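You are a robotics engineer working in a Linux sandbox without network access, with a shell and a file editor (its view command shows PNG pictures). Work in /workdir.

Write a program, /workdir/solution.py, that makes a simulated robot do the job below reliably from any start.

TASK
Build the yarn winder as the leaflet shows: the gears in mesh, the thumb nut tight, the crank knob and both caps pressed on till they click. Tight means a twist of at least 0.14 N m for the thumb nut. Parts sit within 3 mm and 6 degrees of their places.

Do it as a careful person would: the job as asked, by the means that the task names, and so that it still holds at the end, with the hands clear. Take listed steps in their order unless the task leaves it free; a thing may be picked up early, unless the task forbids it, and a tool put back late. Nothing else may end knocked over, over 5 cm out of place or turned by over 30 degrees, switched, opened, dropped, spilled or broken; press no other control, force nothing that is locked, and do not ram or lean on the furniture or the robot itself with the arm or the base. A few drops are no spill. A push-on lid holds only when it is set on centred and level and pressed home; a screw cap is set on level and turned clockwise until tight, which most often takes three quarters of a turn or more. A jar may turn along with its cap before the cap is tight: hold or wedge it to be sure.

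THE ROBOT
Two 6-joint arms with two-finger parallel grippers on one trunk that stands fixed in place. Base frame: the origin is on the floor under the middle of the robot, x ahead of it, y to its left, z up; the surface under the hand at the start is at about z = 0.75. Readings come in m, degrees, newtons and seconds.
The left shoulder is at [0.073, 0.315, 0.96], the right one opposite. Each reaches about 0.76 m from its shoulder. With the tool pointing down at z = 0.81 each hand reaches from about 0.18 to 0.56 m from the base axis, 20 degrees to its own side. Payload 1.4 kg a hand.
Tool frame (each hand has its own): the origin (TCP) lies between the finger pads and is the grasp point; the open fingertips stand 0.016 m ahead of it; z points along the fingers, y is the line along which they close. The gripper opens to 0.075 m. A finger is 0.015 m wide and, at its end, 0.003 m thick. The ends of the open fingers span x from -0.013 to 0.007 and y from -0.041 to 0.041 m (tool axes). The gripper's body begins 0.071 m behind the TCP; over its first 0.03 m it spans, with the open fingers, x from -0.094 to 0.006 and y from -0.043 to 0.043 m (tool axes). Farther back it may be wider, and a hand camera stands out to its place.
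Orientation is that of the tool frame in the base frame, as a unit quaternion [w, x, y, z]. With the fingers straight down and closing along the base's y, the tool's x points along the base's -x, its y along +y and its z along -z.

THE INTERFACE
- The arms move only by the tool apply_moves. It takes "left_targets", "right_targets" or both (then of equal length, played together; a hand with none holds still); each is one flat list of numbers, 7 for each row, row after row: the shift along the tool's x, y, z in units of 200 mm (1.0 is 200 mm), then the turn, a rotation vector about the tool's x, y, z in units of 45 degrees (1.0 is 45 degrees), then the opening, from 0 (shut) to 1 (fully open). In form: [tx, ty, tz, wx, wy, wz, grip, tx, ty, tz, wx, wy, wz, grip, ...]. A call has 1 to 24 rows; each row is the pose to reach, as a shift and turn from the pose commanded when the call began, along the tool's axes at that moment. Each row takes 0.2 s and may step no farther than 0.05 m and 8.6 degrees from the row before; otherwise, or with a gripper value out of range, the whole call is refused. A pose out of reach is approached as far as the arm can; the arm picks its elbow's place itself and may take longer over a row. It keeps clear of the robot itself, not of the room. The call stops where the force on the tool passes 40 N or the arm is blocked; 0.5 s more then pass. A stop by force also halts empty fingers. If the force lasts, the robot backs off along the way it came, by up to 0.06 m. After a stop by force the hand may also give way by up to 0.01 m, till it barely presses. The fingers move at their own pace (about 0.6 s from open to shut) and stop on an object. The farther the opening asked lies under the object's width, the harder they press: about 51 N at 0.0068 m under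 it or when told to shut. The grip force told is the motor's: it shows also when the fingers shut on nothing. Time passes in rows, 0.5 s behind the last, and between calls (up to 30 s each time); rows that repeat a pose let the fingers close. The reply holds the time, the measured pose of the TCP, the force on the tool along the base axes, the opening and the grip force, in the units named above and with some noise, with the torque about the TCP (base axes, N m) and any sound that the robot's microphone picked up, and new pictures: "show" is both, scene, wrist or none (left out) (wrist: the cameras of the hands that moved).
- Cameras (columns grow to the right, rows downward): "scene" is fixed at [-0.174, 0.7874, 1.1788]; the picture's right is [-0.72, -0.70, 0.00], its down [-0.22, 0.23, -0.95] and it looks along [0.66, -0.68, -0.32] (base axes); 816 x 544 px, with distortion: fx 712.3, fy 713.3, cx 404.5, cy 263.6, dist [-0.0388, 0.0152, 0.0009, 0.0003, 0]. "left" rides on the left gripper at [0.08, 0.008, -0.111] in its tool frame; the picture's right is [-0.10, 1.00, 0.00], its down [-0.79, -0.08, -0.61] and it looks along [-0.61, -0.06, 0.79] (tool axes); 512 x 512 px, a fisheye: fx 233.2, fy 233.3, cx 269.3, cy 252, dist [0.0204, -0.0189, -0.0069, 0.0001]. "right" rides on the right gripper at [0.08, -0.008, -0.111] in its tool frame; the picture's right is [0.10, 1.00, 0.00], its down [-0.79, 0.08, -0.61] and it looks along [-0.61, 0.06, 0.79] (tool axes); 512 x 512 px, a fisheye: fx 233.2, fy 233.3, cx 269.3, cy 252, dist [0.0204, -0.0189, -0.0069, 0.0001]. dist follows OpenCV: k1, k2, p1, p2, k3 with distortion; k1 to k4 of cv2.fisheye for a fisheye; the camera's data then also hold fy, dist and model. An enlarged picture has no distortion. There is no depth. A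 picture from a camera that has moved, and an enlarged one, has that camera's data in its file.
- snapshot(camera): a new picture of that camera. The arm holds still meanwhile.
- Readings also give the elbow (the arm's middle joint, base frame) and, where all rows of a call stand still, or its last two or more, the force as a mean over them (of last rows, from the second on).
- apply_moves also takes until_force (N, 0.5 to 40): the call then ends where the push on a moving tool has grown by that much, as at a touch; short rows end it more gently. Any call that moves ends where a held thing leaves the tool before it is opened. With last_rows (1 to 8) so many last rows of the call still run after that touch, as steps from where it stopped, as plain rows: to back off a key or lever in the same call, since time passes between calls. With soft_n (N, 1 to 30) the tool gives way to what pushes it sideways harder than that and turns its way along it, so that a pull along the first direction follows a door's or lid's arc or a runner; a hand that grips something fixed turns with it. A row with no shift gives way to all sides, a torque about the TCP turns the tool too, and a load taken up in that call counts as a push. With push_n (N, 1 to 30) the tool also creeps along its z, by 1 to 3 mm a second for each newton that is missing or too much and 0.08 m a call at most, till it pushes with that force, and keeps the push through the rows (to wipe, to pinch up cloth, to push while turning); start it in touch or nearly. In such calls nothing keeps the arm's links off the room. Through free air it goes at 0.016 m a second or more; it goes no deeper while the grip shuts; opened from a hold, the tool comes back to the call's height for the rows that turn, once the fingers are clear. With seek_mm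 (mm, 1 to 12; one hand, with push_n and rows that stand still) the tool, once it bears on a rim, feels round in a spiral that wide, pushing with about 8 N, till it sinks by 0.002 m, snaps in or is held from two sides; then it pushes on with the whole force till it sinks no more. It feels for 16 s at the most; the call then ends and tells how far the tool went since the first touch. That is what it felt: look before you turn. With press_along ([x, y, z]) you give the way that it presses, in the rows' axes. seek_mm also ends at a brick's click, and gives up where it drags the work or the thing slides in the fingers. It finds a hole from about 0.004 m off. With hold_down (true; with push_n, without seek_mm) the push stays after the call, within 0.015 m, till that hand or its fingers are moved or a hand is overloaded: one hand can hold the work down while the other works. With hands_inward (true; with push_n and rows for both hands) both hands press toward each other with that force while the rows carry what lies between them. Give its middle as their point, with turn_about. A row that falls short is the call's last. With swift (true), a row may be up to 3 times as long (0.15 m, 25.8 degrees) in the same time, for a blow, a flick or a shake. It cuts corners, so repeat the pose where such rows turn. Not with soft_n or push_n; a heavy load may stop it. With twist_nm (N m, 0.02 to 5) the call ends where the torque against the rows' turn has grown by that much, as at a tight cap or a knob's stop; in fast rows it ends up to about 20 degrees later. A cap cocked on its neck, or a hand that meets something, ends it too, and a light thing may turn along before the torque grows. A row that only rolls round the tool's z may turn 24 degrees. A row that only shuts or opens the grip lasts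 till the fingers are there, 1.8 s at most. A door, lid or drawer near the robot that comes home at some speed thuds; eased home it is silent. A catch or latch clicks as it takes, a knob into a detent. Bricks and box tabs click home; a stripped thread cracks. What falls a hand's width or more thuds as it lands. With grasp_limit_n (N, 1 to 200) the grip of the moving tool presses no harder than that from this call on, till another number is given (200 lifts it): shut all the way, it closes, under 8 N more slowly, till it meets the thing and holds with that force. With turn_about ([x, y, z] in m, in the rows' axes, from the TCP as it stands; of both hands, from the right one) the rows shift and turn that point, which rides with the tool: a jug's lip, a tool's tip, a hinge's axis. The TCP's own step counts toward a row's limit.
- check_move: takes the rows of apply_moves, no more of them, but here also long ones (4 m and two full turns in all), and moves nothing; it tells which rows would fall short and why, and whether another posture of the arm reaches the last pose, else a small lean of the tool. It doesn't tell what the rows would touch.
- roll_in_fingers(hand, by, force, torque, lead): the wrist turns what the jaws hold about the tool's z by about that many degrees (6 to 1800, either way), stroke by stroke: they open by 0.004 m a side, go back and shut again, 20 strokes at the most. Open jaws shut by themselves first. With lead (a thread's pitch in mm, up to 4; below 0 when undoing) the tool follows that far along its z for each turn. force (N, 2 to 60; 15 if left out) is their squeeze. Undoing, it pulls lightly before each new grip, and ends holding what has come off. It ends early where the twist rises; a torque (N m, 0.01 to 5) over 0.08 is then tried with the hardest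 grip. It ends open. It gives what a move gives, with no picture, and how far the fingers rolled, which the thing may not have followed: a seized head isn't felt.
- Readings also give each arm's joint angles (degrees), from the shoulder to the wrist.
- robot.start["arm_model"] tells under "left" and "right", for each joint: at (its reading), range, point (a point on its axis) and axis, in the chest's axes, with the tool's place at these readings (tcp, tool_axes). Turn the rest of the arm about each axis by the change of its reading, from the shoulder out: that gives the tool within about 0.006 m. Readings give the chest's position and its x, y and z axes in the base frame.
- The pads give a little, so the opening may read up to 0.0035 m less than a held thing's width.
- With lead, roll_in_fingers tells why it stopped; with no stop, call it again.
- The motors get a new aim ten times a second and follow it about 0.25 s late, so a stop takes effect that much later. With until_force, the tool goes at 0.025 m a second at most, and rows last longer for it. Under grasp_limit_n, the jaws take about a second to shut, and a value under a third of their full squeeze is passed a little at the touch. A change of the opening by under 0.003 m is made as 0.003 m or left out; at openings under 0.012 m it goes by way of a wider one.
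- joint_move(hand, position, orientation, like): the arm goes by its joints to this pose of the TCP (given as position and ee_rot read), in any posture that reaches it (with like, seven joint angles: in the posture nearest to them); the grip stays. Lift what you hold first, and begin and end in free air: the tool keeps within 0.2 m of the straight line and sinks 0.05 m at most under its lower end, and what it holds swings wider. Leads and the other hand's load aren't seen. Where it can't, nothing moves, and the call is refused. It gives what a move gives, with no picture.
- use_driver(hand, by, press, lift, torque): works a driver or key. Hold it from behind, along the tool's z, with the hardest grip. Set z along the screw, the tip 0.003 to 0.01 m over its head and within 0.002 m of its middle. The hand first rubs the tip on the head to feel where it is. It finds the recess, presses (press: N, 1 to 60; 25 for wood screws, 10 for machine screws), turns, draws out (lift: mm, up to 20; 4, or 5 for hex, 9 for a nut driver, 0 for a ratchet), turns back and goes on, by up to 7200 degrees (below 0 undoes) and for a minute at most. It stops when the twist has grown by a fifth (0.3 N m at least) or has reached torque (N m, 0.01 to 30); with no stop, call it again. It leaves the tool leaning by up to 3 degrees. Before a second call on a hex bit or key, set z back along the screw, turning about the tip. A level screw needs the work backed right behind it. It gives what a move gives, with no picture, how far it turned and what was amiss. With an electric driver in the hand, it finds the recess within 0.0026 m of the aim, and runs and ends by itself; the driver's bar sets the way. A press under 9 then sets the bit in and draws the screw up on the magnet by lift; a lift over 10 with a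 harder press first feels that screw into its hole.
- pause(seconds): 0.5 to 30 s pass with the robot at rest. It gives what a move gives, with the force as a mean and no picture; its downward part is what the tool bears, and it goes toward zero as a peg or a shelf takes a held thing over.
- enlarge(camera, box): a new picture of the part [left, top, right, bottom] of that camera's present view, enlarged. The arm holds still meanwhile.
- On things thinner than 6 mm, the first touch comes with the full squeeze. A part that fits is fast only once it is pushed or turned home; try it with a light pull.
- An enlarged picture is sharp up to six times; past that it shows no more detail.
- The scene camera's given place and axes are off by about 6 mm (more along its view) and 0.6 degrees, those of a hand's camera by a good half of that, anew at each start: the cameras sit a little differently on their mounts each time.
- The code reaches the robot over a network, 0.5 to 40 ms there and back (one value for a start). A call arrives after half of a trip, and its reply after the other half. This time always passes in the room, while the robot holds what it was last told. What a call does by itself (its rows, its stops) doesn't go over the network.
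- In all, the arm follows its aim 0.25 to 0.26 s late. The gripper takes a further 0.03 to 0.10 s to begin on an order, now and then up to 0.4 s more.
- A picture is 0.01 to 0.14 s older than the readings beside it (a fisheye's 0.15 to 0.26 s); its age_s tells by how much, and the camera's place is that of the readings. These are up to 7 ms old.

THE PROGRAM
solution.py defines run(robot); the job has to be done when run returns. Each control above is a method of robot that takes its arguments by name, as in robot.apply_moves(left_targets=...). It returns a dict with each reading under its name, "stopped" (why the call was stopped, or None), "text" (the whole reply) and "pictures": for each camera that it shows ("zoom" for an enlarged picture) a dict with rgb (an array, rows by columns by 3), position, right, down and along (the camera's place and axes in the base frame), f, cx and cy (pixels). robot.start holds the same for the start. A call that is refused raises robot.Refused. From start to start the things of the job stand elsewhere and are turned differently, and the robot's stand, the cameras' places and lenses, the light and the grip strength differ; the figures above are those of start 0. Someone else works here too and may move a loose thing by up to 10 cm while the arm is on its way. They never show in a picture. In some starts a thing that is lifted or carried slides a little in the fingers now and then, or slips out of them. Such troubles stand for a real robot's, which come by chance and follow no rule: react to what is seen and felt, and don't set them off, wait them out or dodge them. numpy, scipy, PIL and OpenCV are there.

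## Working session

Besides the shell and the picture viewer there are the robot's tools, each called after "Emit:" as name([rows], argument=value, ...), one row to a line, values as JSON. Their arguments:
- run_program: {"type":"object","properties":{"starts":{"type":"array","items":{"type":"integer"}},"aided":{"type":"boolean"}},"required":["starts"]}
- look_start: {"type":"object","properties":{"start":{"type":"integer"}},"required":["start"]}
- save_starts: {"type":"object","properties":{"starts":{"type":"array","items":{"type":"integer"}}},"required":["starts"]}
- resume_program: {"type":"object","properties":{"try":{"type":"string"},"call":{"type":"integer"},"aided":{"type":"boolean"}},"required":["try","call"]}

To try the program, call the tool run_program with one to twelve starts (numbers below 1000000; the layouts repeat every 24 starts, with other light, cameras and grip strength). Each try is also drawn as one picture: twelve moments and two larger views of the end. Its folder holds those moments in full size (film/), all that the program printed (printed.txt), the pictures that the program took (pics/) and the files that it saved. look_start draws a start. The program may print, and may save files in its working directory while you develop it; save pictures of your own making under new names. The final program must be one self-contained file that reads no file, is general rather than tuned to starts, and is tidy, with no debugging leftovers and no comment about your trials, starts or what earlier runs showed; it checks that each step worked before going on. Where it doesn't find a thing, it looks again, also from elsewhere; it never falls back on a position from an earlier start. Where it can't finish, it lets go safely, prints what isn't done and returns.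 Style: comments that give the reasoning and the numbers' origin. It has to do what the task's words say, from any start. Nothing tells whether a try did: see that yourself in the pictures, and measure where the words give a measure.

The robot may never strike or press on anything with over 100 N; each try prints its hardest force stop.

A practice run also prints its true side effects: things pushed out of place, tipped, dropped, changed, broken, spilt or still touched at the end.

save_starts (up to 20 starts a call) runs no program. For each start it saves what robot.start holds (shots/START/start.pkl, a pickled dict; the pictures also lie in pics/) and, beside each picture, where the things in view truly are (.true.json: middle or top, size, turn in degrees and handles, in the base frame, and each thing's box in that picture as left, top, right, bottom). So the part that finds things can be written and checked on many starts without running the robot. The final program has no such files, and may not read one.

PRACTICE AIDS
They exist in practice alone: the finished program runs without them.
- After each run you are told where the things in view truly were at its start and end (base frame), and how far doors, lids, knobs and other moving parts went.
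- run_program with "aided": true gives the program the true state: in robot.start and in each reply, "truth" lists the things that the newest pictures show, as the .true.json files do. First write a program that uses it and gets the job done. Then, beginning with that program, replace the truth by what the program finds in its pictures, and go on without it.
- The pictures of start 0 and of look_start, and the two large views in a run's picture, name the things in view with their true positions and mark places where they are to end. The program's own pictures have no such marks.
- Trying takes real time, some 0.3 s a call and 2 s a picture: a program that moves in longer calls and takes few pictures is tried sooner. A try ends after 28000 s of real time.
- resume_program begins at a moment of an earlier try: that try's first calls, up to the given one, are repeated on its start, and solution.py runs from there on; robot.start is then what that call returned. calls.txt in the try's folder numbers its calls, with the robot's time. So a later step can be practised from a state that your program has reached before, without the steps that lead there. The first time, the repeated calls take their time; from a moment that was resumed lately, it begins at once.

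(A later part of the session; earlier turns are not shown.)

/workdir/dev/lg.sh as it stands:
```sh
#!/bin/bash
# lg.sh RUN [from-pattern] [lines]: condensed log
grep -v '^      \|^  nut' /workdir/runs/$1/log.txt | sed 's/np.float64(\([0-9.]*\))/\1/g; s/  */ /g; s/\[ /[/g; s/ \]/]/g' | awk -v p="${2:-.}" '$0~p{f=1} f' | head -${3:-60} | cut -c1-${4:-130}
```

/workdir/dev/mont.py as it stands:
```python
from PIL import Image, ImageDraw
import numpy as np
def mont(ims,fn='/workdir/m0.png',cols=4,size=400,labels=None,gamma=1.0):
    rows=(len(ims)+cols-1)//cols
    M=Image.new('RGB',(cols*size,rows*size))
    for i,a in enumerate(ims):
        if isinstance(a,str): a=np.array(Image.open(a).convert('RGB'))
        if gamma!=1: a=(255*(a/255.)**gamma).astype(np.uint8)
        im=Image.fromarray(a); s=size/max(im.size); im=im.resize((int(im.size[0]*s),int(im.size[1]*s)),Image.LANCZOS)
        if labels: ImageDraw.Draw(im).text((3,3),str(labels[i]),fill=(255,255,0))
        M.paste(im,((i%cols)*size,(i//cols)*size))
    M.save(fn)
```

View /workdir/runs/055_start2412/film.png

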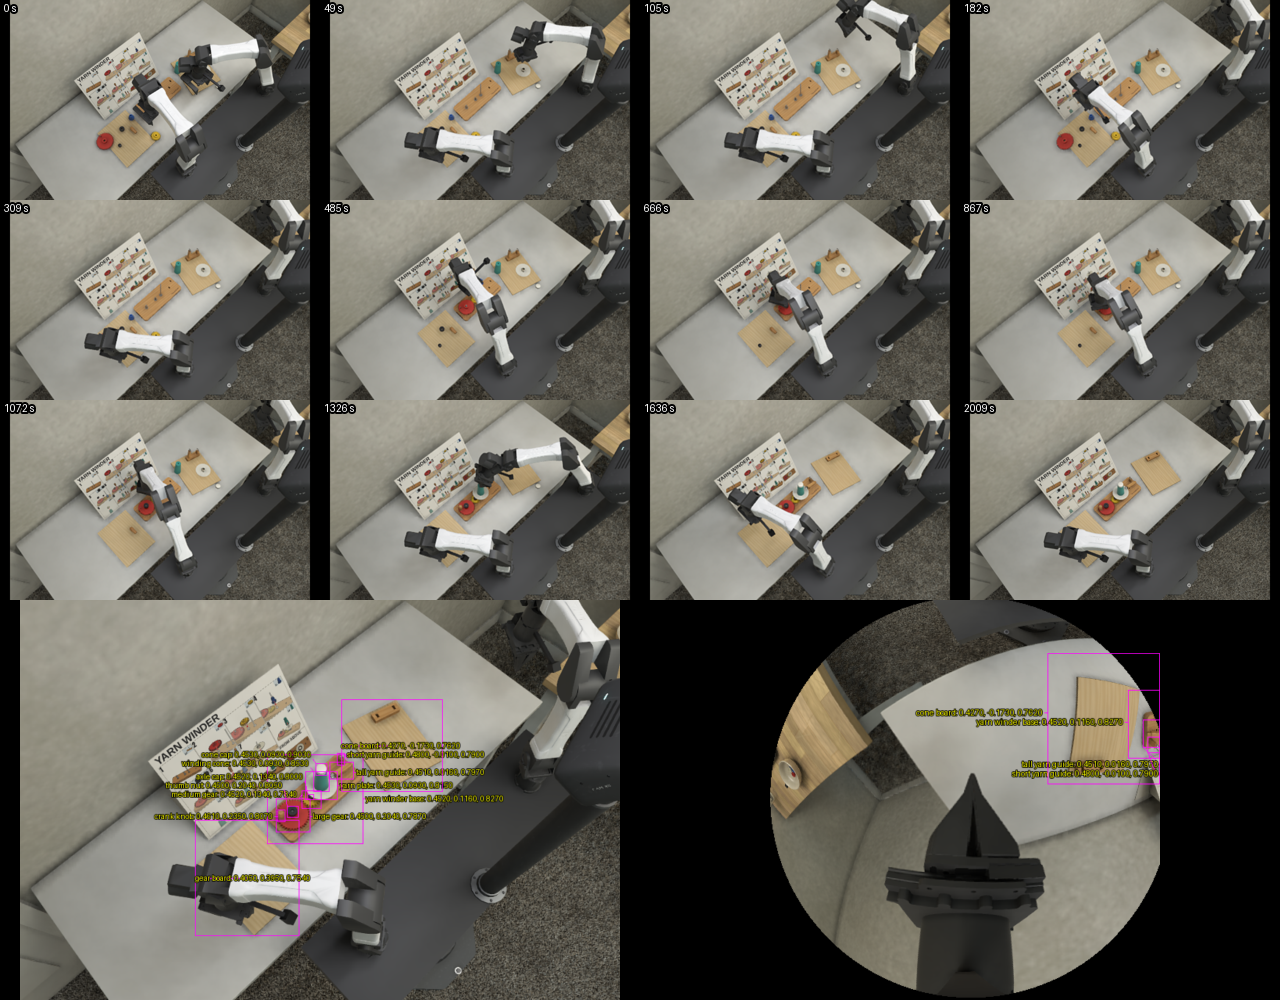

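```bash
cd /workdir && cat src/f2_find.py
```

```text
# ---------------------------------------------------------------- finding the leaflet and the parts

def find_leaflet(views):
    """The leaflet stands where its print looks the same from all sides. The arms have to keep off it."""
    step = 6 * MM
    sheet = grid((-.12, .06), (-.55, .55), step, 0)[..., [2, 1, 0]]

    def sameness(T):
        grey, weight = overlay(views, apply(T @ SHEET_AT, sheet), lambda view: view.colour[..., 0])
        detail = np.array([np.tanh(8 * (1 - g / (cv2.blur(g, (7, 7)) + 1))) for g in grey]) * (weight > 0)
        pairs = (detail.sum(0) ** 2 - (detail ** 2).sum(0)) / ((weight > 0).sum(0) + 2) ** 2
        along = np.convolve(pairs.sum(0), np.hanning(100) ** .3, 'same')
        return along.max(), T @ pose(p=sheet[0, along.argmax()] * EY)

    T = max((sameness(pose(p=(x, 0, TABLE))) for x in np.arange(.52, .86, .008)), key=lambda found: found[0])[1]
    T = Model(SHEET, 'white').fit(T @ SHEET_AT, views, within((4, 20, .5), (.1, .3, 2)), frame=T)[0] @ inv(SHEET_AT)
    return spin(yaw_of(T), (*T[:2, 3], TABLE))


def ground(points, fixtures):
    """Height of the bare surface under each point."""
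    z = np.full(points.shape[:-1], FLOOR)
    for fixture in fixtures:
        over = (abs(apply(inv(fixture.pose), points)[..., :2]) < fixture.bulk.high[:2]).all(-1)
        z[over] = np.maximum(z[over], TABLE + fixture.bulk.corners[0][:, 2].max())
    return z


class Plan:
    """The table from straight above, put together from many views."""
    STEP = 2.5 * MM

    def __init__(self, views, fixtures, blinds):
        def balanced(view):
            rgb = view.rgb * np.float32(view.white.mean() / view.white)
            grey = rgb.mean(2)
            return rgb * np.float32(200 / np.percentile(grey[grey > 15], 75))

        self.points = grid((.15, .8), (-.7, .7), self.STEP, 0)
        self.points[..., 2] = ground(self.points, fixtures) + 7 * MM  # inside even the flattest part
        rgb, weight = overlay(views, self.points, balanced, blinds)
        weight = weight[..., None] ** 2
        self.rgb = (((rgb * weight).sum(0) + .4) / (weight.sum(0) + .002)).astype(np.float32)
        self.known, self.white, self.fields = weight.sum(0)[..., 0] > .01, np.ones(3), {}

    def around(self, image, radius):
        """For each cell, the image at 16 points on a circle round it."""
        steps = np.round(circle(radius / self.STEP, 0, 16)[:, :2]).astype(int)
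        return np.array([np.roll(image, step, (0, 1)) for step in steps])

    def spots(self, part, taken, count=3):
        """The likeliest places for a part: blobs of its colour and size, or circles of its radius."""
        like = likeness(self, part.colour) * self.known
        if part.colour == 'beech':  # the base is of the same wood
            like *= self.points[..., 2] < TABLE + DECK * MM
        core = cv2.GaussianBlur(like, (0, 0), .35 * min(part.shape.radius, 2 * part.shape.high[0]) / self.STEP)
        outside = np.sort(self.around(like, part.shape.radius + 6 * MM), 0)[-4]
        score = core - outside
        if part.colour == 'white':  # on the pale table only the rim shows
            inner, outer = (self.around(self.rgb, part.shape.high[1] + side * self.STEP) for side in (-1, 1))
            score += 2 * core * np.sort(ramp(norm(inner - outer), 4, 30), 0)[:10].mean(0)
        for shape, T in taken:
            X = apply(inv(T), self.points)
            score[(abs(X - shape.middle) < (shape.high - shape.low) / 2 + [0, 0, 10 * MM]).all(-1)] = -1
        for _ in range(count):
            spot = self.points[np.unravel_index(score.argmax(), score.shape)]
            if score.max() > .1:
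                yield spot
            score[norm(self.points - spot) < part.shape.radius + 5 * MM] = -1


def resting(part, turn, spot):
    """The pose of a part that is turned so, with its middle over the spot and its lowest point on it."""
    offsets = (part.shape.hull - part.shape.middle) @ turn.T
    return pose(turn, spot - offsets[:, 2].min() * EZ) @ pose(p=-part.shape.middle)


def settled(part, T, fixtures):
    """A measured pose, set down on the surface if it is only a little above or below it."""
    lowest = min(apply(T, part.shape.hull), key=lambda point: point[2])
    lift = ground(lowest[None], fixtures)[0] - lowest[2]
    return shifted(T, lift * EZ) if abs(lift) < 3 * MM else T


def laid_flat(part, T):
    """The pose turned about the part's middle into the nearest way of resting on a level surface."""
    tilts = np.array([angle_between(turn[:, 2], EZ) for turn, _ in part.attitudes]) - angle_between(T[:3, 2], EZ)
    turn = about(unit(np.cross(EZ, T[:3, 2])), min(tilts, key=abs))
    return pose(turn @ T[:3, :3], apply(T, part.shape.middle)) @ pose(p=-part.shape.middle)


def tipped(part, T, angle):
    """The pose tipped about the part's middle toward each of six sides."""
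    middle = apply(T, part.shape.middle)
    return pose(rot(circle(angle, 0, 6)), middle) @ shifted(T, -middle)


def fit_spin(part, T, views, spread, others=(), frame=None):
    """Fit a part whose turn about its own axis is not known: its teeth or flats, then its pin."""
    repeat = part.pitch if part is LARGE else part.period
    starts = np.arange(-repeat / 2, repeat / 2 - 1e-6, part.pitch / 2) if part.pitch else [0]
    fits = [part.model.fit(T @ spin(angle), views, spread, others, frame) for angle in starts]
    T, share = best_of(fits)
    if part is LARGE:
        T = max(T @ spin(np.arange(36) * part.pitch), key=lambda S: pin_seen(S, views, others))
    return T, share


def pin_seen(T, views, others):
    """Evidence for the large gear's pin: its edges, and steel where the red disc would show."""
    total = 0
    for view in views:
        edges = Edges(view, PIN_SHAPE, T, [*others, (HUB, T)])
        if len(edges.u) > 4:
            total += edges.rate(T[None], 'red', .4 * MM, 60)[0][0] / 30
        if len(edges.u) > 20:  # only its ends tell it from a pin one tooth further along the line of sight
            total += 3 * Model(PIN_SHAPE, 'red').agreement(T, [view], [*others, (HUB, T)])
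        local, points = inv(view.pose) @ T, np.array([(*PIN, z) for z in range(11, 24)]) * MM
        eye = inv(local)[:3, 3]
        on_disc = norm((eye + (points - eye) * (eye[2] - 10 * MM) / (eye[2] - points[:, 2:]))[:, :2]) < 41 * MM
        X = apply(local, points)
        clear = on_disc & view.inside(view.pixel(X)) & ~view.hidden(X, [*others, (HUB, T)])
        total += (clear * (.8 - view.sample(likeness(view, 'red'), view.pixel(X)))).sum() / 5
    return total


def fit_each(model, T, views, others):
    """The arm's error shifts each picture a little. Returns the pose in each, and the mean agreement."""
    poses, shares = zip(*(model.fit(T, [view], within(1.2, .3), others) for view in views))
    return poses, np.mean(shares)


def mouth_seen(part, poses, views):
    """A cap looks much the same either way up, but for the mouth of its bore, which is less than
    half as bright as the face. Below zero if the views speak against the poses, one for each."""
    evidence = 0
    for T, view in zip(poses, views if part in (AXLE_CAP, CONE_CAP) else ()):
        local = inv(view.pose) @ T
        facing = unit(inv(local)[:3, 3] - part.shape.middle)[2]
        rings = (apply(local, circle(r * MM, part.height * (facing > 0), 16)) for r in (2, 6.5))
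        inner, outer = (np.median(view.sample(view.colour[..., 0], view.pixel(ring))) for ring in rings)
        evidence -= np.clip(4 * facing, -1, 1) * (abs(facing) > .15) * np.clip(.78 - inner / outer, -.15, .15)
    return min(evidence, 0)


def recognise(part, spot, views, fixtures, others):
    """Try every way for a part to rest near a spot: all of them coarsely, then the best few finely.
    Unusual ways carry a small handicap (rare). Returns the best pose and its agreement."""
    size, ways = part.shape.radius, []
    for turn, rare in part.attitudes:
        outline = (part.shape.hull - part.shape.middle) @ turn.T
        levels = ground(spot + 1.15 * outline, fixtures)
        ways += [(turn, level, rare, 1) for level in np.unique(levels)]
        for step, span in itertools.product(np.unique(levels)[1:], (1.25, 1.9)):  # it may lean on an edge
            downhill = -unit(outline[levels == step].mean(0) * FLAT)
            slope = (step - levels.min()) / (span * (outline @ downhill).max() + 1e-9)
            if 0 < slope < .75:
                ways.append((about(np.cross(EZ, downhill), slope) @ turn, levels.min(), rare + .02, 4))
    tries = []
    for turn, level, rare, doubt in ways:
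        T = resting(part, turn, np.r_[spot[:2], level])
        spread = within((2 + 100 * size,) * 2 + (1,), (doubt * .03 / size,) * 2 + (10,))
        found, rating = part.model.narrow_down(T, views, spread, others, pose(p=apply(T, part.shape.middle)))
        tries.append((rating - rare + mouth_seen(part, [found] * len(views), views) / 2, rare, found))

    def closer(T, rare, freedom=1.):
        T = part.model.narrow_down(T, views, within(1.5, freedom * .1 / size), others)[0]
        T = fit_spin(part, T, views, within(1, freedom * .04 / size), others)[0]
        poses, share = fit_each(part.model, T, views, others)
        return share - rare + mouth_seen(part, poses, views), rare, T, share

    def best(entries, count, by=0):
        return [(rare, T) for _, rare, T, *_ in sorted(entries, key=lambda entry: -entry[by])[:count]]

    results = [closer(T, rare) for rare, T in best(tries, 4)]
    # A small part's tilt shows poorly, and a free fit uses it to make up for the arm's error between the views.
    results += [closer(laid_flat(part, T), rare - .02, .1) for rare, T in best(results, 4)]
    if max(entry[3] for entry in results) < .6:  # it may lean on something that was not foreseen
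        results += [closer(S, rare + .04) for rare, T in best(results, 1, by=3)
                    for S in tipped(part, T, min(25 * DEG, 8 * MM / size))]
    if part.flip is not None:  # a good outline may belong to the part the other way up
        results += [closer(T @ part.flip, rare + .06 * round(T[2, 2]), freedom) for rare, T in best(results, 2, by=3)
                    for freedom in (.1, 1)]
    return max(results, key=lambda entry: entry[0])[2:]


def find_holder(views, board):
    """The guides' holder is fixed to a corner of the cone board, which looks the same turned round."""
    return max((board.pose @ spin(turn) @ HOLDER_AT for turn in (0, np.pi)),
               key=lambda T: Model(HOLDER, 'beech').agreement(T, views))
```

```bash
cd /workdir && ls runs/055_start2412/pics/*.png | sed 's/.*pics\///; s/.png//' | sort -n | awk -F_ '$1>830' | tr '\n' ' ' | cut -c1-900; echo; dev/lg.sh 055_start2422 'checkpoint .* thumb nut' 42 130
```

```text
831_zoom 832_zoom 835_zoom 836_zoom 839_zoom 844_zoom 847_zoom 848_zoom 849_zoom 861_left 863_left 865_left 867_left 869_left 871_left 873_left 875_left 877_left 880_right 882_right 884_right 887_right 889_right 891_right 893_right 895_right 897_right 901_zoom 902_zoom 905_zoom 906_zoom 910_zoom 913_zoom 917_zoom 921_left 923_left 925_left 927_left 929_left 931_left 933_left 935_left 937_left 940_right 942_right 944_right 946_right 948_right 950_right 952_right 954_right 956_right 960_zoom 961_zoom 965_zoom 966_zoom 970_zoom 973_zoom 977_zoom 980_left 982_left 984_left 986_left 988_left 990_left 992_left 994_left 996_left 999_right 1001_right 1003_right 1005_right 1007_right 1009_right 1011_right 1014_right 1016_right 1020_zoom 1021_zoom 1024_zoom 1025_zoom 1029_zoom 1032_zoom 1036_zoom 1039_left 1041_left 1043_left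 1045_left 1047_left 1049_left 1051_left 1053_left 1056_left 1059_right 1

[checkpoint 710 thumb nut 1443 s]
grasp axle cap left 3 -90.0 11.1
 lies [-0.22 1.05 0.36 -0.05 -0.04 0.] 0.56
 gripped [-0.55 -2.19 -0.45] 17.0 18.0
 slid? 0.35 0.73
 flipped? 0.73 0.66
 held [-3.54 0.24 -2.25 -0.02 45.08 0.03] 0.73
 slid? 0.45 0.69
 flipped? 0.69 0.77
 held [-0.12 -0.03 0.17 -0. -24.81 0.01] 0.69
 gear large gear [-0.14 0.02 0.22 -0.02 -0.03 0.02] 0.83
 gear medium gear [-0.11 0.15 0.06 0. -0.01 0.58] 0.86
 gear small gear [-0.04 -0.42 -0.05 0.01 -0.02 -0.17] 0.74
 base [-1.53 -0.48 -0.15] [0. -0.03 0.25] 0.64
 flipped? 0.77 0.77
 held [-0.22 -0.05 0.35 -0. -0. 0.02] 0.77
 gear large gear [-0.02 0.04 0.37 -0.06 0.01 0.1] 0.81
 gear medium gear [0.04 -0.01 0.03 -0. 0. -0.11] 0.78
 gear small gear [0.04 -0.12 0. 0.01 -0. 0.44] 0.7
 base [-0.35 -0.29 -0.69] [-0.03 -0.01 0.03] 0.66
 flipped? 0.76 0.74
 held [-0.13 -0.08 0.09 0. 0.3 0.04] 0.76
 gear large gear [-0.07 0.02 0.31 -0.06 0.03 0.05] 0.84
 gear medium gear [0.04 0.05 0.03 -0. 0.01 -0.05] 0.8
 gear small gear [0.08 -0.16 -0.05 0.01 0.01 0.31] 0.66
 base [-0.13 0.32 0.1] [-0.02 -0.02 -0.11] 0.68
 peck along/side/z [2.45 2.48 12.6] [-0. 3.] 2.5 
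 peck along/side/z [5.56 0.06 11.39] [6.95 -0.1] 2.5 
 peck along/side/z [6.87 0.08 9.87] [6.95 -0.1] 2.5 
 base [-0.31 -0.98 -0.2] [-0.12 -0.1 -0.26] 0.73
 beside? axle cap [-5.72 -2.32 17.17]
 lower 8.97 3.5 [-1.77 -0.09 12.76 0.24 0.06 0.11] 
 lower 4.76 3.5 [-2.03 -0.08 12.41 0.15 -0.04 0.02] 
 lower 4.41 3.5 [-1.06 -0.37 11.94 -0.01 -0.04 0.06] 
 lower 3.94 3.5 [-0.4 -0.82 11.85 0.06 -0.19 -0.03] 
While fitting the axle cap: the axle cap sticks on its way down.
 set down [3.43 0.97 0.13 0.16 -0.22 -0.08]
 fixture [(array([-0.61, 2.12, 0.08]), 0.71), (array([-0.67, 2.15, 0.14]), 0.71)]
 fixture [(array([-0.04, -0.5 , 0.]), 0.74), (array([-0.15, -0.51, 0.03]), 0.74)]
 fixture [(array([0.17, 0.58, 0.13]), 0.63), (array([0.16, 0.58, 0.15]), 0.63)]
 base [-0.62 0.55 0.1] [0.16 0.05 -0.11] 0.72
 base [0.07 -1.31 1.28] [0.06 0.14 -0.04] 0.79
```

```bash
cd /workdir && python3 -c "
import sys; sys.path.insert(0,'dev')
from mont import mont
ids=[847,849,901,902,905,906,910,913]
mont([f'runs/055_start2412/pics/{i:03d}_zoom.png' for i in ids],labels=ids,cols=4,size=330,gamma=0.8)
"
```

```text
(no output)
```

View /workdir/m0.png

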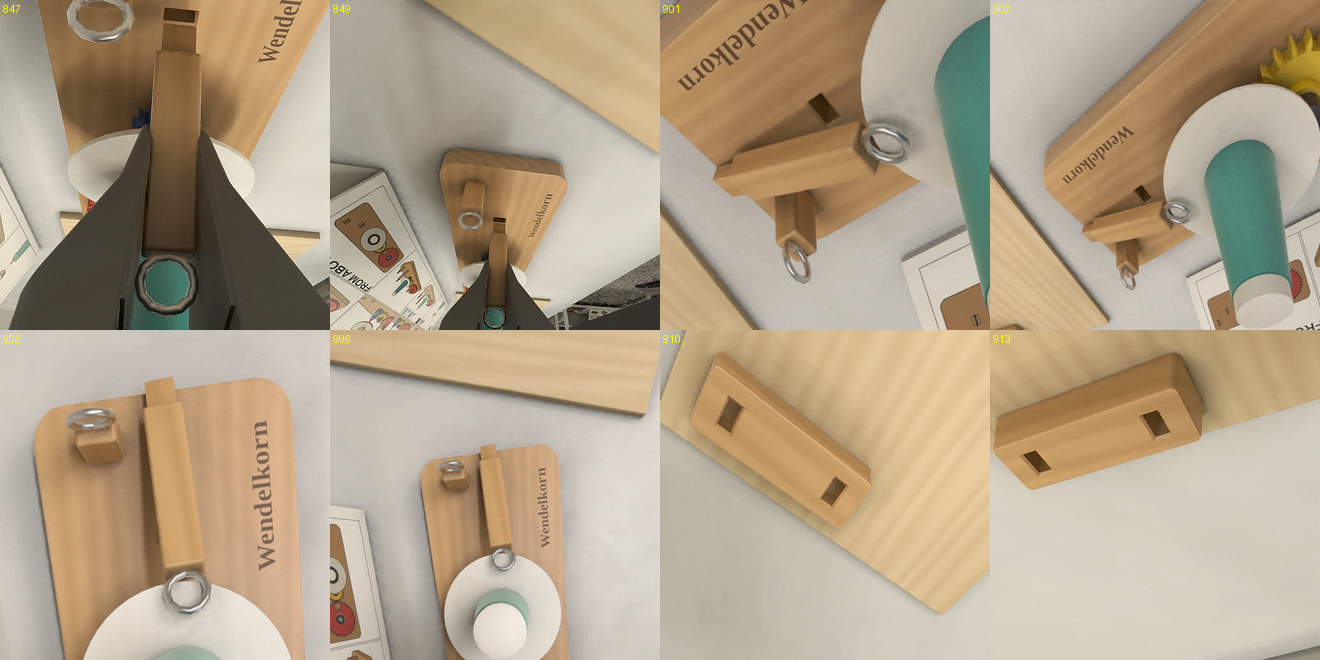

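```bash
cd /workdir && cat src/c2_view.py && cat dev/replay.py dev/env.py; ls runs/055_start2412/
```

```text
# ---------------------------------------------------------------- pictures

class View:
    """A picture with its lens and the camera's pose."""

    def __init__(self, picture):
        self.rgb = picture['rgb']
        self.size = np.array(self.rgb.shape[1::-1])
        self.f = np.array([picture['f'], picture.get('fy', picture['f'])])
        self.centre = np.array([picture['cx'], picture['cy']]) - .5  # pixel middles are whole numbers
        self.fisheye = picture['dist'] if picture.get('model') == 'fisheye' else None
        axes = np.array([picture['right'], picture['down'], picture['along']]).T
        self.pose = rigid(pose(axes, picture['position']))
        self.own = []  # (shape, pose in the camera) of what rides with the camera
        # Brightness and two tints, slightly blurred against the camera's grain.
        r, g, b = np.moveaxis(cv2.GaussianBlur(self.rgb.astype(np.float32), (0, 0), .7), 2, 0)
        self.colour = np.dstack([(r + g + b) / 3, 2 * (r - g), 2 * (b - g)])
        self.fields = {}  # likeness to each material, worked out when first needed

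    def bent(self, angle):
        """The fisheye's distortion, as OpenCV defines it."""
        k, a2 = self.fisheye, angle ** 2
        return 1 + a2 * (k[0] + a2 * (k[1] + a2 * (k[2] + a2 * k[3])))

    def pixel(self, X):
        """Pixels of points given in the camera's frame."""
        if self.fisheye is None:
            return X[..., :2] / np.maximum(X[..., 2:], 1e-4) * self.f + self.centre
        angle = np.minimum(np.arctan2(norm(X[..., :2]), X[..., 2]), 1.25)
        return unit(X[..., :2]) * (angle * self.bent(angle))[..., None] * self.f + self.centre

    def inside(self, u, margin=2):
        ok = ((u > margin) & (u < self.size - 1 - margin)).all(-1)
        # The fisheye's picture is a disc; it darkens from about 245 pixels out.
        return ok if self.fisheye is None else ok & (norm(u - self.centre) < 245 - margin)

    def sample(self, image, u):
        grid = u.reshape(len(u), -1, 2).astype(np.float32)
        values = cv2.remap(image, grid, None, cv2.INTER_LINEAR, borderMode=cv2.BORDER_REPLICATE)
        return values.reshape(u.shape[:-1] + image.shape[2:])

    def hidden(self, X, others, grow=.6 * MM):
        """Which points (camera frame) lie behind the own hand or other things (shape, true pose)."""
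        hidden = np.zeros(len(X), bool)
        rays, to_camera = unit(X), inv(self.pose)
        for shape, T in self.own + [(shape, to_camera @ T) for shape, T in others]:
            middle = apply(T, shape.middle)
            near = ~hidden & (norm(np.cross(rays, middle)) < shape.radius + grow)
            if near.any():
                back = inv(T)
                hidden[near] = shape.crossed(apply(back, X[near]), back[:3, 3], grow)[0]
        return hidden

    def profiles(self, image, u, normal, steps):
        """The image along each normal, averaged over three pixels sideways."""
        line = u[:, None] + steps[:, None] * normal[:, None]
        side = (normal[:, ::-1] * [1, -1])[:, None]
        return sum(self.sample(image, line + k * side) for k in (-1, 0, 1)) / 3

    def find_edges(self, u, normal, reach, grey=1.):
        """Offset (pixels) and contrast of the likeliest colour edge along each normal."""
        step = max(.5, reach / 12)
        steps = np.arange(-round(reach / step) - 2, round(reach / step) + 3) * step
        colour = self.profiles(self.colour, u, normal, steps)
        colour *= np.float32([grey, 1, 1]) / (colour[..., 0].mean(1) + 12)[:, None, None]
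        slope = norm(colour[:, 2:] - colour[:, :-2])
        before, here, after = slope[:, :-2], slope[:, 1:-1], slope[:, 2:]
        score = ((here >= after) & (here > before)) * np.sqrt(here) * np.exp(-.8 * (steps[2:-2] / reach) ** 2)
        best = np.arange(len(u)), score.argmax(1)
        a, b, c = before[best], here[best], after[best]
        offset = steps[2:-2][best[1]] + step * np.clip(.5 * (a - c) / np.minimum(a - 2 * b + c, -1e-9), -1, 1)
        return offset, b * (score[best] > 0)

    def find_outline(self, u, normal, reach, field):
        """The same for an outline: where the thing's own colour (field) falls off going outward.
        Shading and shadows make stronger edges nearby that would mislead a plain search."""
        step = max(.5, reach / 12)
        steps = np.arange(-round(reach / step) - 2, round(reach / step) + 3) * step
        like = self.profiles(field, u, normal, steps)
        fall = (like[:, :-4] - like[:, 4:]).clip(0)
        best = np.arange(len(u)), (fall * np.exp(-.5 * (steps[2:-2] / reach) ** 2)).argmax(1)
        offset = steps[2:-2][best[1]]
        finer, contrast = self.find_edges(u + offset[:, None] * normal, normal, max(1., step), grey=.3)
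        return offset + finer * (contrast > 0), fall[best]


class Edges:
    """The edges of a model that show in a picture: their pixels u and outward normals."""

    def __init__(self, view, shape, T, others=()):
        local = inv(view.pose) @ T
        index, outline = shape.seen(inv(local)[:3, 3])
        X = apply(local, shape.points[index])
        u = view.pixel(X)
        lens = np.stack([view.pixel(X + 1e-5 * axis) - u for axis in np.eye(3)], -1) / 1e-5
        along = turned_by(lens, shape.along[index] @ local[:3, :3].T)
        keep = view.inside(u) & (X[:, 2] > .01) & (norm(along) > .2 * view.f[0] / norm(X))
        keep[keep] = ~view.hidden(X[keep], others)
        self.index, self.outline, X, self.u, lens, along = (a[keep] for a in (index, outline, X, u, lens, along))
        self.view, self.shape, self.own = view, shape, self.outline & (shape.tag[self.index] == 0)
        self.normal = unit(along)[:, ::-1] * [1, -1]
        outward = turned_by(lens, (shape.n1 + shape.n2)[self.index] @ local[:3, :3].T)
        self.normal[(self.normal * outward).sum(1) < 0] *= -1
        # Pixels along the normal for a small twist of the camera, and for one of the thing.
        push = np.einsum('ni,nij->nj', self.normal, lens)
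        self.by_camera = -np.c_[push, np.cross(X, push)]
        push = push @ local[:3, :3]
        self.by_thing = np.c_[push, np.cross(shape.points[self.index], push)]
        self.scale = norm(push)  # pixels per metre

    def rate(self, poses, colour, gap, most):
        """How well these edges suit the picture at each of many poses, and how many were tried. The
        picture is probed gap metres to both sides: the colours should differ, the inner be the thing's."""
        view = self.view
        pick = np.flatnonzero(self.outline | (np.arange(len(self.u)) % 2 == 0))
        pick = pick[np.linspace(0, len(pick) - 1, min(most, len(pick))).astype(int)]
        u = view.pixel(apply(np.float32(inv(view.pose) @ poses), np.float32(self.shape.points[self.index[pick]])))
        step = self.normal[pick] * np.maximum(1, gap * self.scale[pick, None])
        inner, outer = (view.sample(view.colour, probe) for probe in (u - step, u + step))
        like, unlike = (view.sample(likeness(view, colour), probe) for probe in (u - step, u + step))
        contrast = ramp(norm(inner - outer) / (inner[..., 0] + outer[..., 0] + 24), .01, .07)
        return (np.where(self.own[pick], like - unlike + .3 * like, 0) + .6 * contrast).sum(1), len(pick)


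class Match(Edges):
    """A model's edges, each matched with an edge of the picture within reach (m)."""

    def __init__(self, view, shape, T, reach, others=(), field=None):
        super().__init__(view, shape, T, others)
        self.offset = self.contrast = self.weight = self.expected = np.zeros(len(self.u))
        self.spread = 1.
        if len(self.u):
            self.search(view, reach, field)

    def search(self, view, reach, field):
        pixels, own = float(np.clip(reach * np.median(self.scale), 2, 60)), self.own
        self.offset, self.contrast = view.find_edges(self.u, self.normal, pixels)
        if field is not None and own.any():
            offset, fall = view.find_outline(self.u[own], self.normal[own], pixels, field)
            # Against a ground of the same colour only the plain edge is left.
            plain = (fall < .12) & (reach < 2.6 * MM)
            self.offset[own] = np.where(plain, self.offset[own], offset)
            self.contrast[own] = np.where(plain, self.contrast[own], fall * .3)
        # Inner edges only count once the outline has brought the model close.
        usable = self.outline.copy() if reach > 2.6 * MM else ~self.crowded()
        self.expected = usable * np.where(self.outline, 1, .5)
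        self.spread = max(.3, pixels / 5)
        self.weight = (self.expected * (self.contrast > .015) * np.minimum(self.contrast / .1, 1)
                       / (1 + (self.offset / self.spread) ** 2) ** 2)

    def crowded(self):
        """Edges with a parallel one under 3.5 pixels away: in the picture the two blur into one."""
        u, normal = self.u.astype(np.float32), self.normal.astype(np.float32)
        side = normal[:, ::-1] * np.float32([1, -1])
        across = abs(normal @ u.T - (normal * u).sum(1)[:, None])
        along = abs(side @ u.T - (side * u).sum(1)[:, None])
        near = along < (3 + .6 * self.shape.step * MM * self.scale)[:, None]
        return (near & (across > .7) & (across < 3.5) & (across > along / 2) & (abs(normal @ normal.T) > .8)).any(1)

    def equations(self, J):
        """Normal equations of the robust least squares step. Neighbouring samples share their
        errors, so one sample counts as if it were good to four times the search's spread."""
        weight = self.weight / (4 * self.spread) ** 2
        return J.T @ (J * weight[:, None]), J.T @ (weight * self.offset)


class Model:
    """Shapes that move as one. Each member is (shape, its pose in the model, colour, what hides it
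    within the model)."""

    def __init__(self, shape, colour, blinds=(), members=()):
        self.members, self.middle = [(shape, pose(), colour, blinds), *members], shape.middle

    def shown(self, T, views, others):
        """Each member in each view: view, shape, its pose in the model, colour, what may hide it."""
        return [(view, shape, local, colour, [*others, *((bulk, T @ S) for bulk, S in blinds)])
                for view in views for shape, local, colour, blinds in self.members]

    def narrow_down(self, T, views, spread, others=(), frame=None):
        """Try many poses around T, then ever closer around the best of them. spread tells how far T
        may be off: three shifts and three turns, in the given frame or about the model's middle.
        Returns the best pose and its rating, about 1.5 if it suits well."""
        frame = T @ pose(p=self.middle) if frame is None else frame
        edges = [(Edges(view, shape, T @ local, blinds), local, colour)
                 for view, shape, local, colour, blinds in self.shown(T, views, others)]
        edges = [entry for entry in edges if len(entry[0].u) > 8]
        if not edges:
            return T, 0.
        random, best = np.random.default_rng(0), np.zeros((12, 6))
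        for scale in (1.1, .5, .25, .12):
            draws = np.r_[best, np.repeat(best, 40, 0) + scale * random.standard_normal((480, 6))]
            poses = frame @ twist(draws * spread) @ inv(frame) @ T
            gap = np.clip(.6 * scale * max(spread[:3]), .3 * MM, 4 * MM)
            totals, tried = zip(*(found.rate(poses @ local, colour, gap, max(50, 200 // len(edges)))
                                  for found, local, colour in edges))
            rating = sum(totals) / (sum(tried) + 10)
            order = np.argsort(.008 * (draws ** 2).sum(1) - rating)[:12]
            best = draws[order]
        return rigid(poses[order[0]]), rating[order[0]]

    def refine(self, T, views, spread, others=(), frame=None, prior=None):
        """Pull a pose that is nearly right onto the edges in the views, by least squares."""
        prior = T if prior is None else prior
        frame = prior @ pose(p=self.middle) if frame is None else frame
        link, stiffness = inv(prior) @ frame, spread ** -2
        for reach in np.array([1.5, 1.5, 1, 1, .7]) * MM:
            H, b = np.diag(stiffness), -stiffness * untwist(inv(frame) @ T @ link)
            for view, shape, local, colour, blinds in self.shown(T, views, others):
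                match = Match(view, shape, T @ local, reach, blinds, likeness(view, colour))
                dH, db = match.equations(match.by_thing @ adjoint(inv(local) @ link))
                H, b = H + dH, b + db
            T = rigid(T @ link @ twist(np.linalg.solve(H, b)) @ inv(link))
        return T

    def agreement(self, T, views, others=()):
        """The share of the visible edges that lie within about 0.25 mm of an edge in the pictures."""
        found, expected = 0, 3  # the 3 keeps a handful of lucky samples from counting for much
        for view, shape, local, _, blinds in self.shown(T, views, others):
            match = Match(view, shape, T @ local, 1 * MM, blinds)
            close = np.exp(-.5 * (match.offset / np.maximum(.7, .25 * MM * match.scale)) ** 2)
            found += (match.expected * close * ramp(match.contrast, .012, .04)).sum()
            expected += match.expected.sum()
        return found / expected

    def fit(self, T, views, spread, others=(), frame=None):
        """The pose near T that suits the views best, and its agreement with them. Wood grain offers
        edges everywhere, so they only count where the colours are right too."""
        close, rating = self.narrow_down(T, views, spread, others, frame)
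        T = self.refine(close, views, spread, others, frame, T)
        return T, self.agreement(T, views, others) * float(ramp(rating, .25, .6))


def best_of(fits):
    """Of several pairs of pose and share, the one that suits the pictures best."""
    return max(fits, key=lambda found: found[1])


def within(shift, turn):
    """A spread from millimetres and degrees, each one number or three."""
    return np.r_[np.ones(3) * shift * MM, np.ones(3) * turn * DEG]
exec(open('/workdir/dev/env.py').read())
class Fake:
    def __init__(s,n): s.start=pickle.load(open(f'/workdir/shots/{n}/start.pkl','rb')); s.start.setdefault('text',''); s.truth=truth(n); s.n=0; s.time=0
def pic(f):
    d=json.load(open(f[:-3]+'json')); d['rgb']=np.array(Image.open(f).convert('RGB')); return d
def wides(run,n):
    job=Job(Fake(n)); W=[[],[]]
    for k,a in enumerate(job.arms):
        a.opening=0.
        W[k]=[a.view(pic(f)) for f in sorted(glob.glob(f'/workdir/runs/{run}_start{n}/pics/*_{a.name}.png'))[1:]]
        a.white=np.median([unit(table_colour(v)) for v in W[k][:9]],0)
        for v in W[k]: v.white=a.white
    return job,W
def zooms(run,job):
    out=[]
    for f in sorted(glob.glob(f'/workdir/runs/{run}/pics/*zoom.png')):
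        d=pic(f); k=int(os.path.basename(f)[:3]); nb=glob.glob(f'/workdir/runs/{run}/pics/{k+1:03}_*.png')
        a=job.arms['right' in nb[0]] if nb and 'zoom' not in nb[0] else job.arms[d['position'][1]<0]
        out.append((k,a.view(d)))
    return out
def told(job,f,opening=0.):
    "a view from a saved picture, with the angles taken from the told camera pose"
    d=pic(f); a=job.arms['right' in f] if 'zoom' not in f else None
    if a is None: a=max(job.arms,key=lambda a:a.cal.chain.slack(a.cal.chain.solve(View(d).pose@inv(a.cal.mount))))
    a.read=View(d).pose@inv(a.cal.mount); a.opening=opening; return a.view(d)
def wide_files(run): return sorted(f for f in glob.glob(f'/workdir/runs/{run}/pics/*.png') if 'zoom' not in f and 'scene' not in f)
import sys,glob,pickle,time; sys.path.insert(0,'/workdir/dev')
for _f in sorted(glob.glob('/workdir/src/*.py')): exec(compile(open(_f).read(),_f,'exec'))
from mont import mont
from truth import truth
np.set_printoptions(precision=4,suppress=True,linewidth=160)
def readpose(r,h):
    w,x,y,z=r[h+'_ee_rot']; return pose(Rotation.from_quat([x,y,z,w]).as_matrix(),r[h+'_position'])
exec(open('/workdir/dev/hooks.py').read())
import json
from PIL import Image
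def runview(run,k,arm,opening):
    f=sorted(glob.glob(f'/workdir/runs/{run}/pics/*.png'))[k]; d=json.load(open(f[:-3]+'json')); d['rgb']=np.array(Image.open(f).convert('RGB')); arm.opening=opening
    return arm.view(d)
calls.log
calls.txt
film
film.png
job182.pkl
job211.pkl
job244.pkl
job565.pkl
job597.pkl
job642.pkl
job684.pkl
job717.pkl
job747.pkl
job776.pkl
log.txt
ov
pics
printed.txt
solution.py
```

```bash
cd /workdir && cat src/c1_shape.py | sed -n 1,99p; sed -n 1,145p src/a_head.py | grep -n '^def \|^[A-Z_]* *=' | cut -c1-140; grep -h 'slipped out' runs/0[45]*/printed.txt | sed 's/.*: the //' | sort | uniq -c; grep -l 'slipped out' runs/0[45]*/printed.txt | wc -l; ls -d runs/04[0-8]* runs/055* | wc -l
```

```text
# ---------------------------------------------------------------- solid models
# Models are written in millimetres and kept in metres.

def circle(r, z, n=48, at=(0, 0)):
    a = np.arange(n) * 2 * np.pi / n
    return np.c_[at[0] + r * np.cos(a), at[1] + r * np.sin(a), np.full(n, float(z))]


def rectangle(a, b, z, at=(0, 0), corner=0):
    arc = np.linspace(0, 1, 7 if corner else 1)
    return np.array([(at[0] + sx * (a / 2 - corner) + corner * np.cos(t),
                      at[1] + sy * (b / 2 - corner) + corner * np.sin(t), z)
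                     for k, (sx, sy) in enumerate([(1, 1), (-1, 1), (-1, -1), (1, -1)])
                     for t in (k + arc) * np.pi / 2])


class Shape:
    """A solid made of convex pieces, with a sample point every step along each edge that a camera may see.

    Without a step it serves only for distances and for hiding things. An edge is a crease if its faces
    meet at over 53 degrees (cosine 0.6); others show only as outline. A tag other than 0 marks the edges
    that do not have the colour of the whole, such as those of a steel pin."""

    def __init__(self, step=None):
        self.step, self.rows, self.pieces, self.corners = step, [], [], []

    def edge(self, a, b, n1, n2, crease, tag):
        count = max(1, round(norm(b - a) / self.step))
        for s in (np.arange(count) + .5) / count:
            self.rows.append(np.r_[(a + (b - a) * s) * MM, unit(b - a), n1, n2, crease, tag])

    def loft(self, rings, tag=0, creases=True):
        """Add the solid between rings of points that run anticlockwise and follow one another upward."""
        n = len(rings[0])
        up = unit(np.cross(rings[0][1] - rings[0][0], rings[0][2] - rings[0][1]))
        normals = [np.tile(-up, (n, 1))]
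        for a, b in zip(rings, rings[1:]):
            sides = unit(np.cross(np.roll(a, -1, 0) - b, np.roll(b, -1, 0) - a))
            normals.append(sides)
            faces = np.r_[sides[::max(1, n // 16)], [up, -up]]
            self.corners.append(np.r_[a, b] * MM)
            self.pieces.append(np.c_[faces, (self.corners[-1] @ faces.T).max(0)])
        normals.append(np.tile(up, (n, 1)))
        for j, i in itertools.product(range(len(rings) if self.step else 0), range(n)):
            here, above, beside = normals[j][i], normals[j + 1][i], normals[j][i - 1]
            self.edge(rings[j][i], rings[j][(i + 1) % n], here, above, creases and here @ above < .6, tag)
            if j:
                self.edge(rings[j - 1][i], rings[j][i], here, beside, creases and here @ beside < .6, tag)
        return self

    def lathe(self, profile, n=48, at=(0, 0), **options):
        """Add a round or n-sided solid from its profile of (radius, height)."""
        return self.loft([circle(r, z, n, at) for r, z in profile], **options)

    def box(self, a, b, low, high, at=(0, 0), corner=0, **options):
        return self.loft([rectangle(a, b, z, at, corner) for z in (low, high)], **options)

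    def hole(self, ring, facing=EZ, tag=0):
        """Add the rim of a hole in a face."""
        for a, b in zip(ring, np.roll(ring, -1, 0)):
            self.edge(a, b, facing, facing, True, tag)
        return self

    def done(self):
        """Close the solid: gather its edges and faces in arrays, and work out its bounds."""
        rows = np.array(self.rows).reshape(-1, 14)
        self.points, self.along, self.n1, self.n2 = np.split(rows[:, :12], 4, axis=1)
        self.crease, self.tag = rows[:, 12] > 0, rows[:, 13].astype(int)
        self.planes = np.vstack(self.pieces).astype(np.float32)
        self.first = np.cumsum([0] + [len(p) for p in self.pieces[:-1]])
        self.hull = np.vstack(self.corners)
        self.low, self.high = self.hull.min(0), self.hull.max(0)
        self.middle = (self.low + self.high) / 2
        self.radius = norm(self.hull - self.middle).max()
        del self.rows
        return self

    def distance(self, X):
        """Distance of points from the solid, below zero inside; near corners it comes out short."""
        beyond = X.astype(np.float32) @ self.planes[:, :3].T - self.planes[:, 3]
        return np.maximum.reduceat(beyond, self.first, axis=1).min(1)

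    def crossed(self, X, eye, grow=-.15 * MM):
        """Whether the line of sight meets the solid before each point, and whether behind it."""
        closing = (eye - X).astype(np.float32) @ self.planes[:, :3].T
        room = self.planes[:, 3] + np.float32(grow) - X.astype(np.float32) @ self.planes[:, :3].T
        t = room / np.where(closing == 0, np.float32(1e-9), closing)
        enter = np.maximum.reduceat(np.where(closing < 0, t, -9), self.first, axis=1)
        leave = np.minimum.reduceat(np.where(closing >= 0, t, 9), self.first, axis=1)
        through = enter < leave
        return (through & (leave > 0) & (enter < 1)).any(1), (through & (enter < 0)).any(1)

    def seen(self, eye):
        """The edge samples that show from eye, and which of them are on the outline."""
        front1, front2 = (((eye - self.points) * n).sum(1) > 0 for n in (self.n1, self.n2))
        rim = front1 != front2
        index = np.flatnonzero(rim | (front1 & self.crease))
        hidden, backed = self.crossed(self.points[index], eye)
        return index[~hidden], (rim[index] & ~backed)[~hidden]
28:MM = 1e-3
29:DEG = np.pi / 180
31:FLAT = np.array([1, 1, 0])
32:TABLE = 0.75  # height of the table top, as given
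42:def norm(v):
46:def unit(v):
51:def rot(v):
56:def about(axis, angle):
60:def rotvec(R):
64:def pose(R=np.eye(3), p=(0, 0, 0)):
71:def turned_by(R, v):
75:def inv(T):
80:def apply(T, X):
87:def twist(d):
93:def untwist(T):
97:def adjoint(T):
103:def shifted(T, d):
107:def spin(angle, p=(0, 0, 0)):
111:def yaw_of(T):
115:def angle_between(a, b):
119:def turn_onto(a, b):
127:def wrap(a, period=2 * np.pi):
131:def rigid(T):
137:def tool_axes(heading, lean, side=0.0):
142:def blend(A, B, s):
      1 axle cap has slipped out.
      3 large gear has slipped out.
      1 tall yarn guide has slipped out.
      3 winding cone has slipped out.
      1 yarn plate has slipped out.
9
93
```

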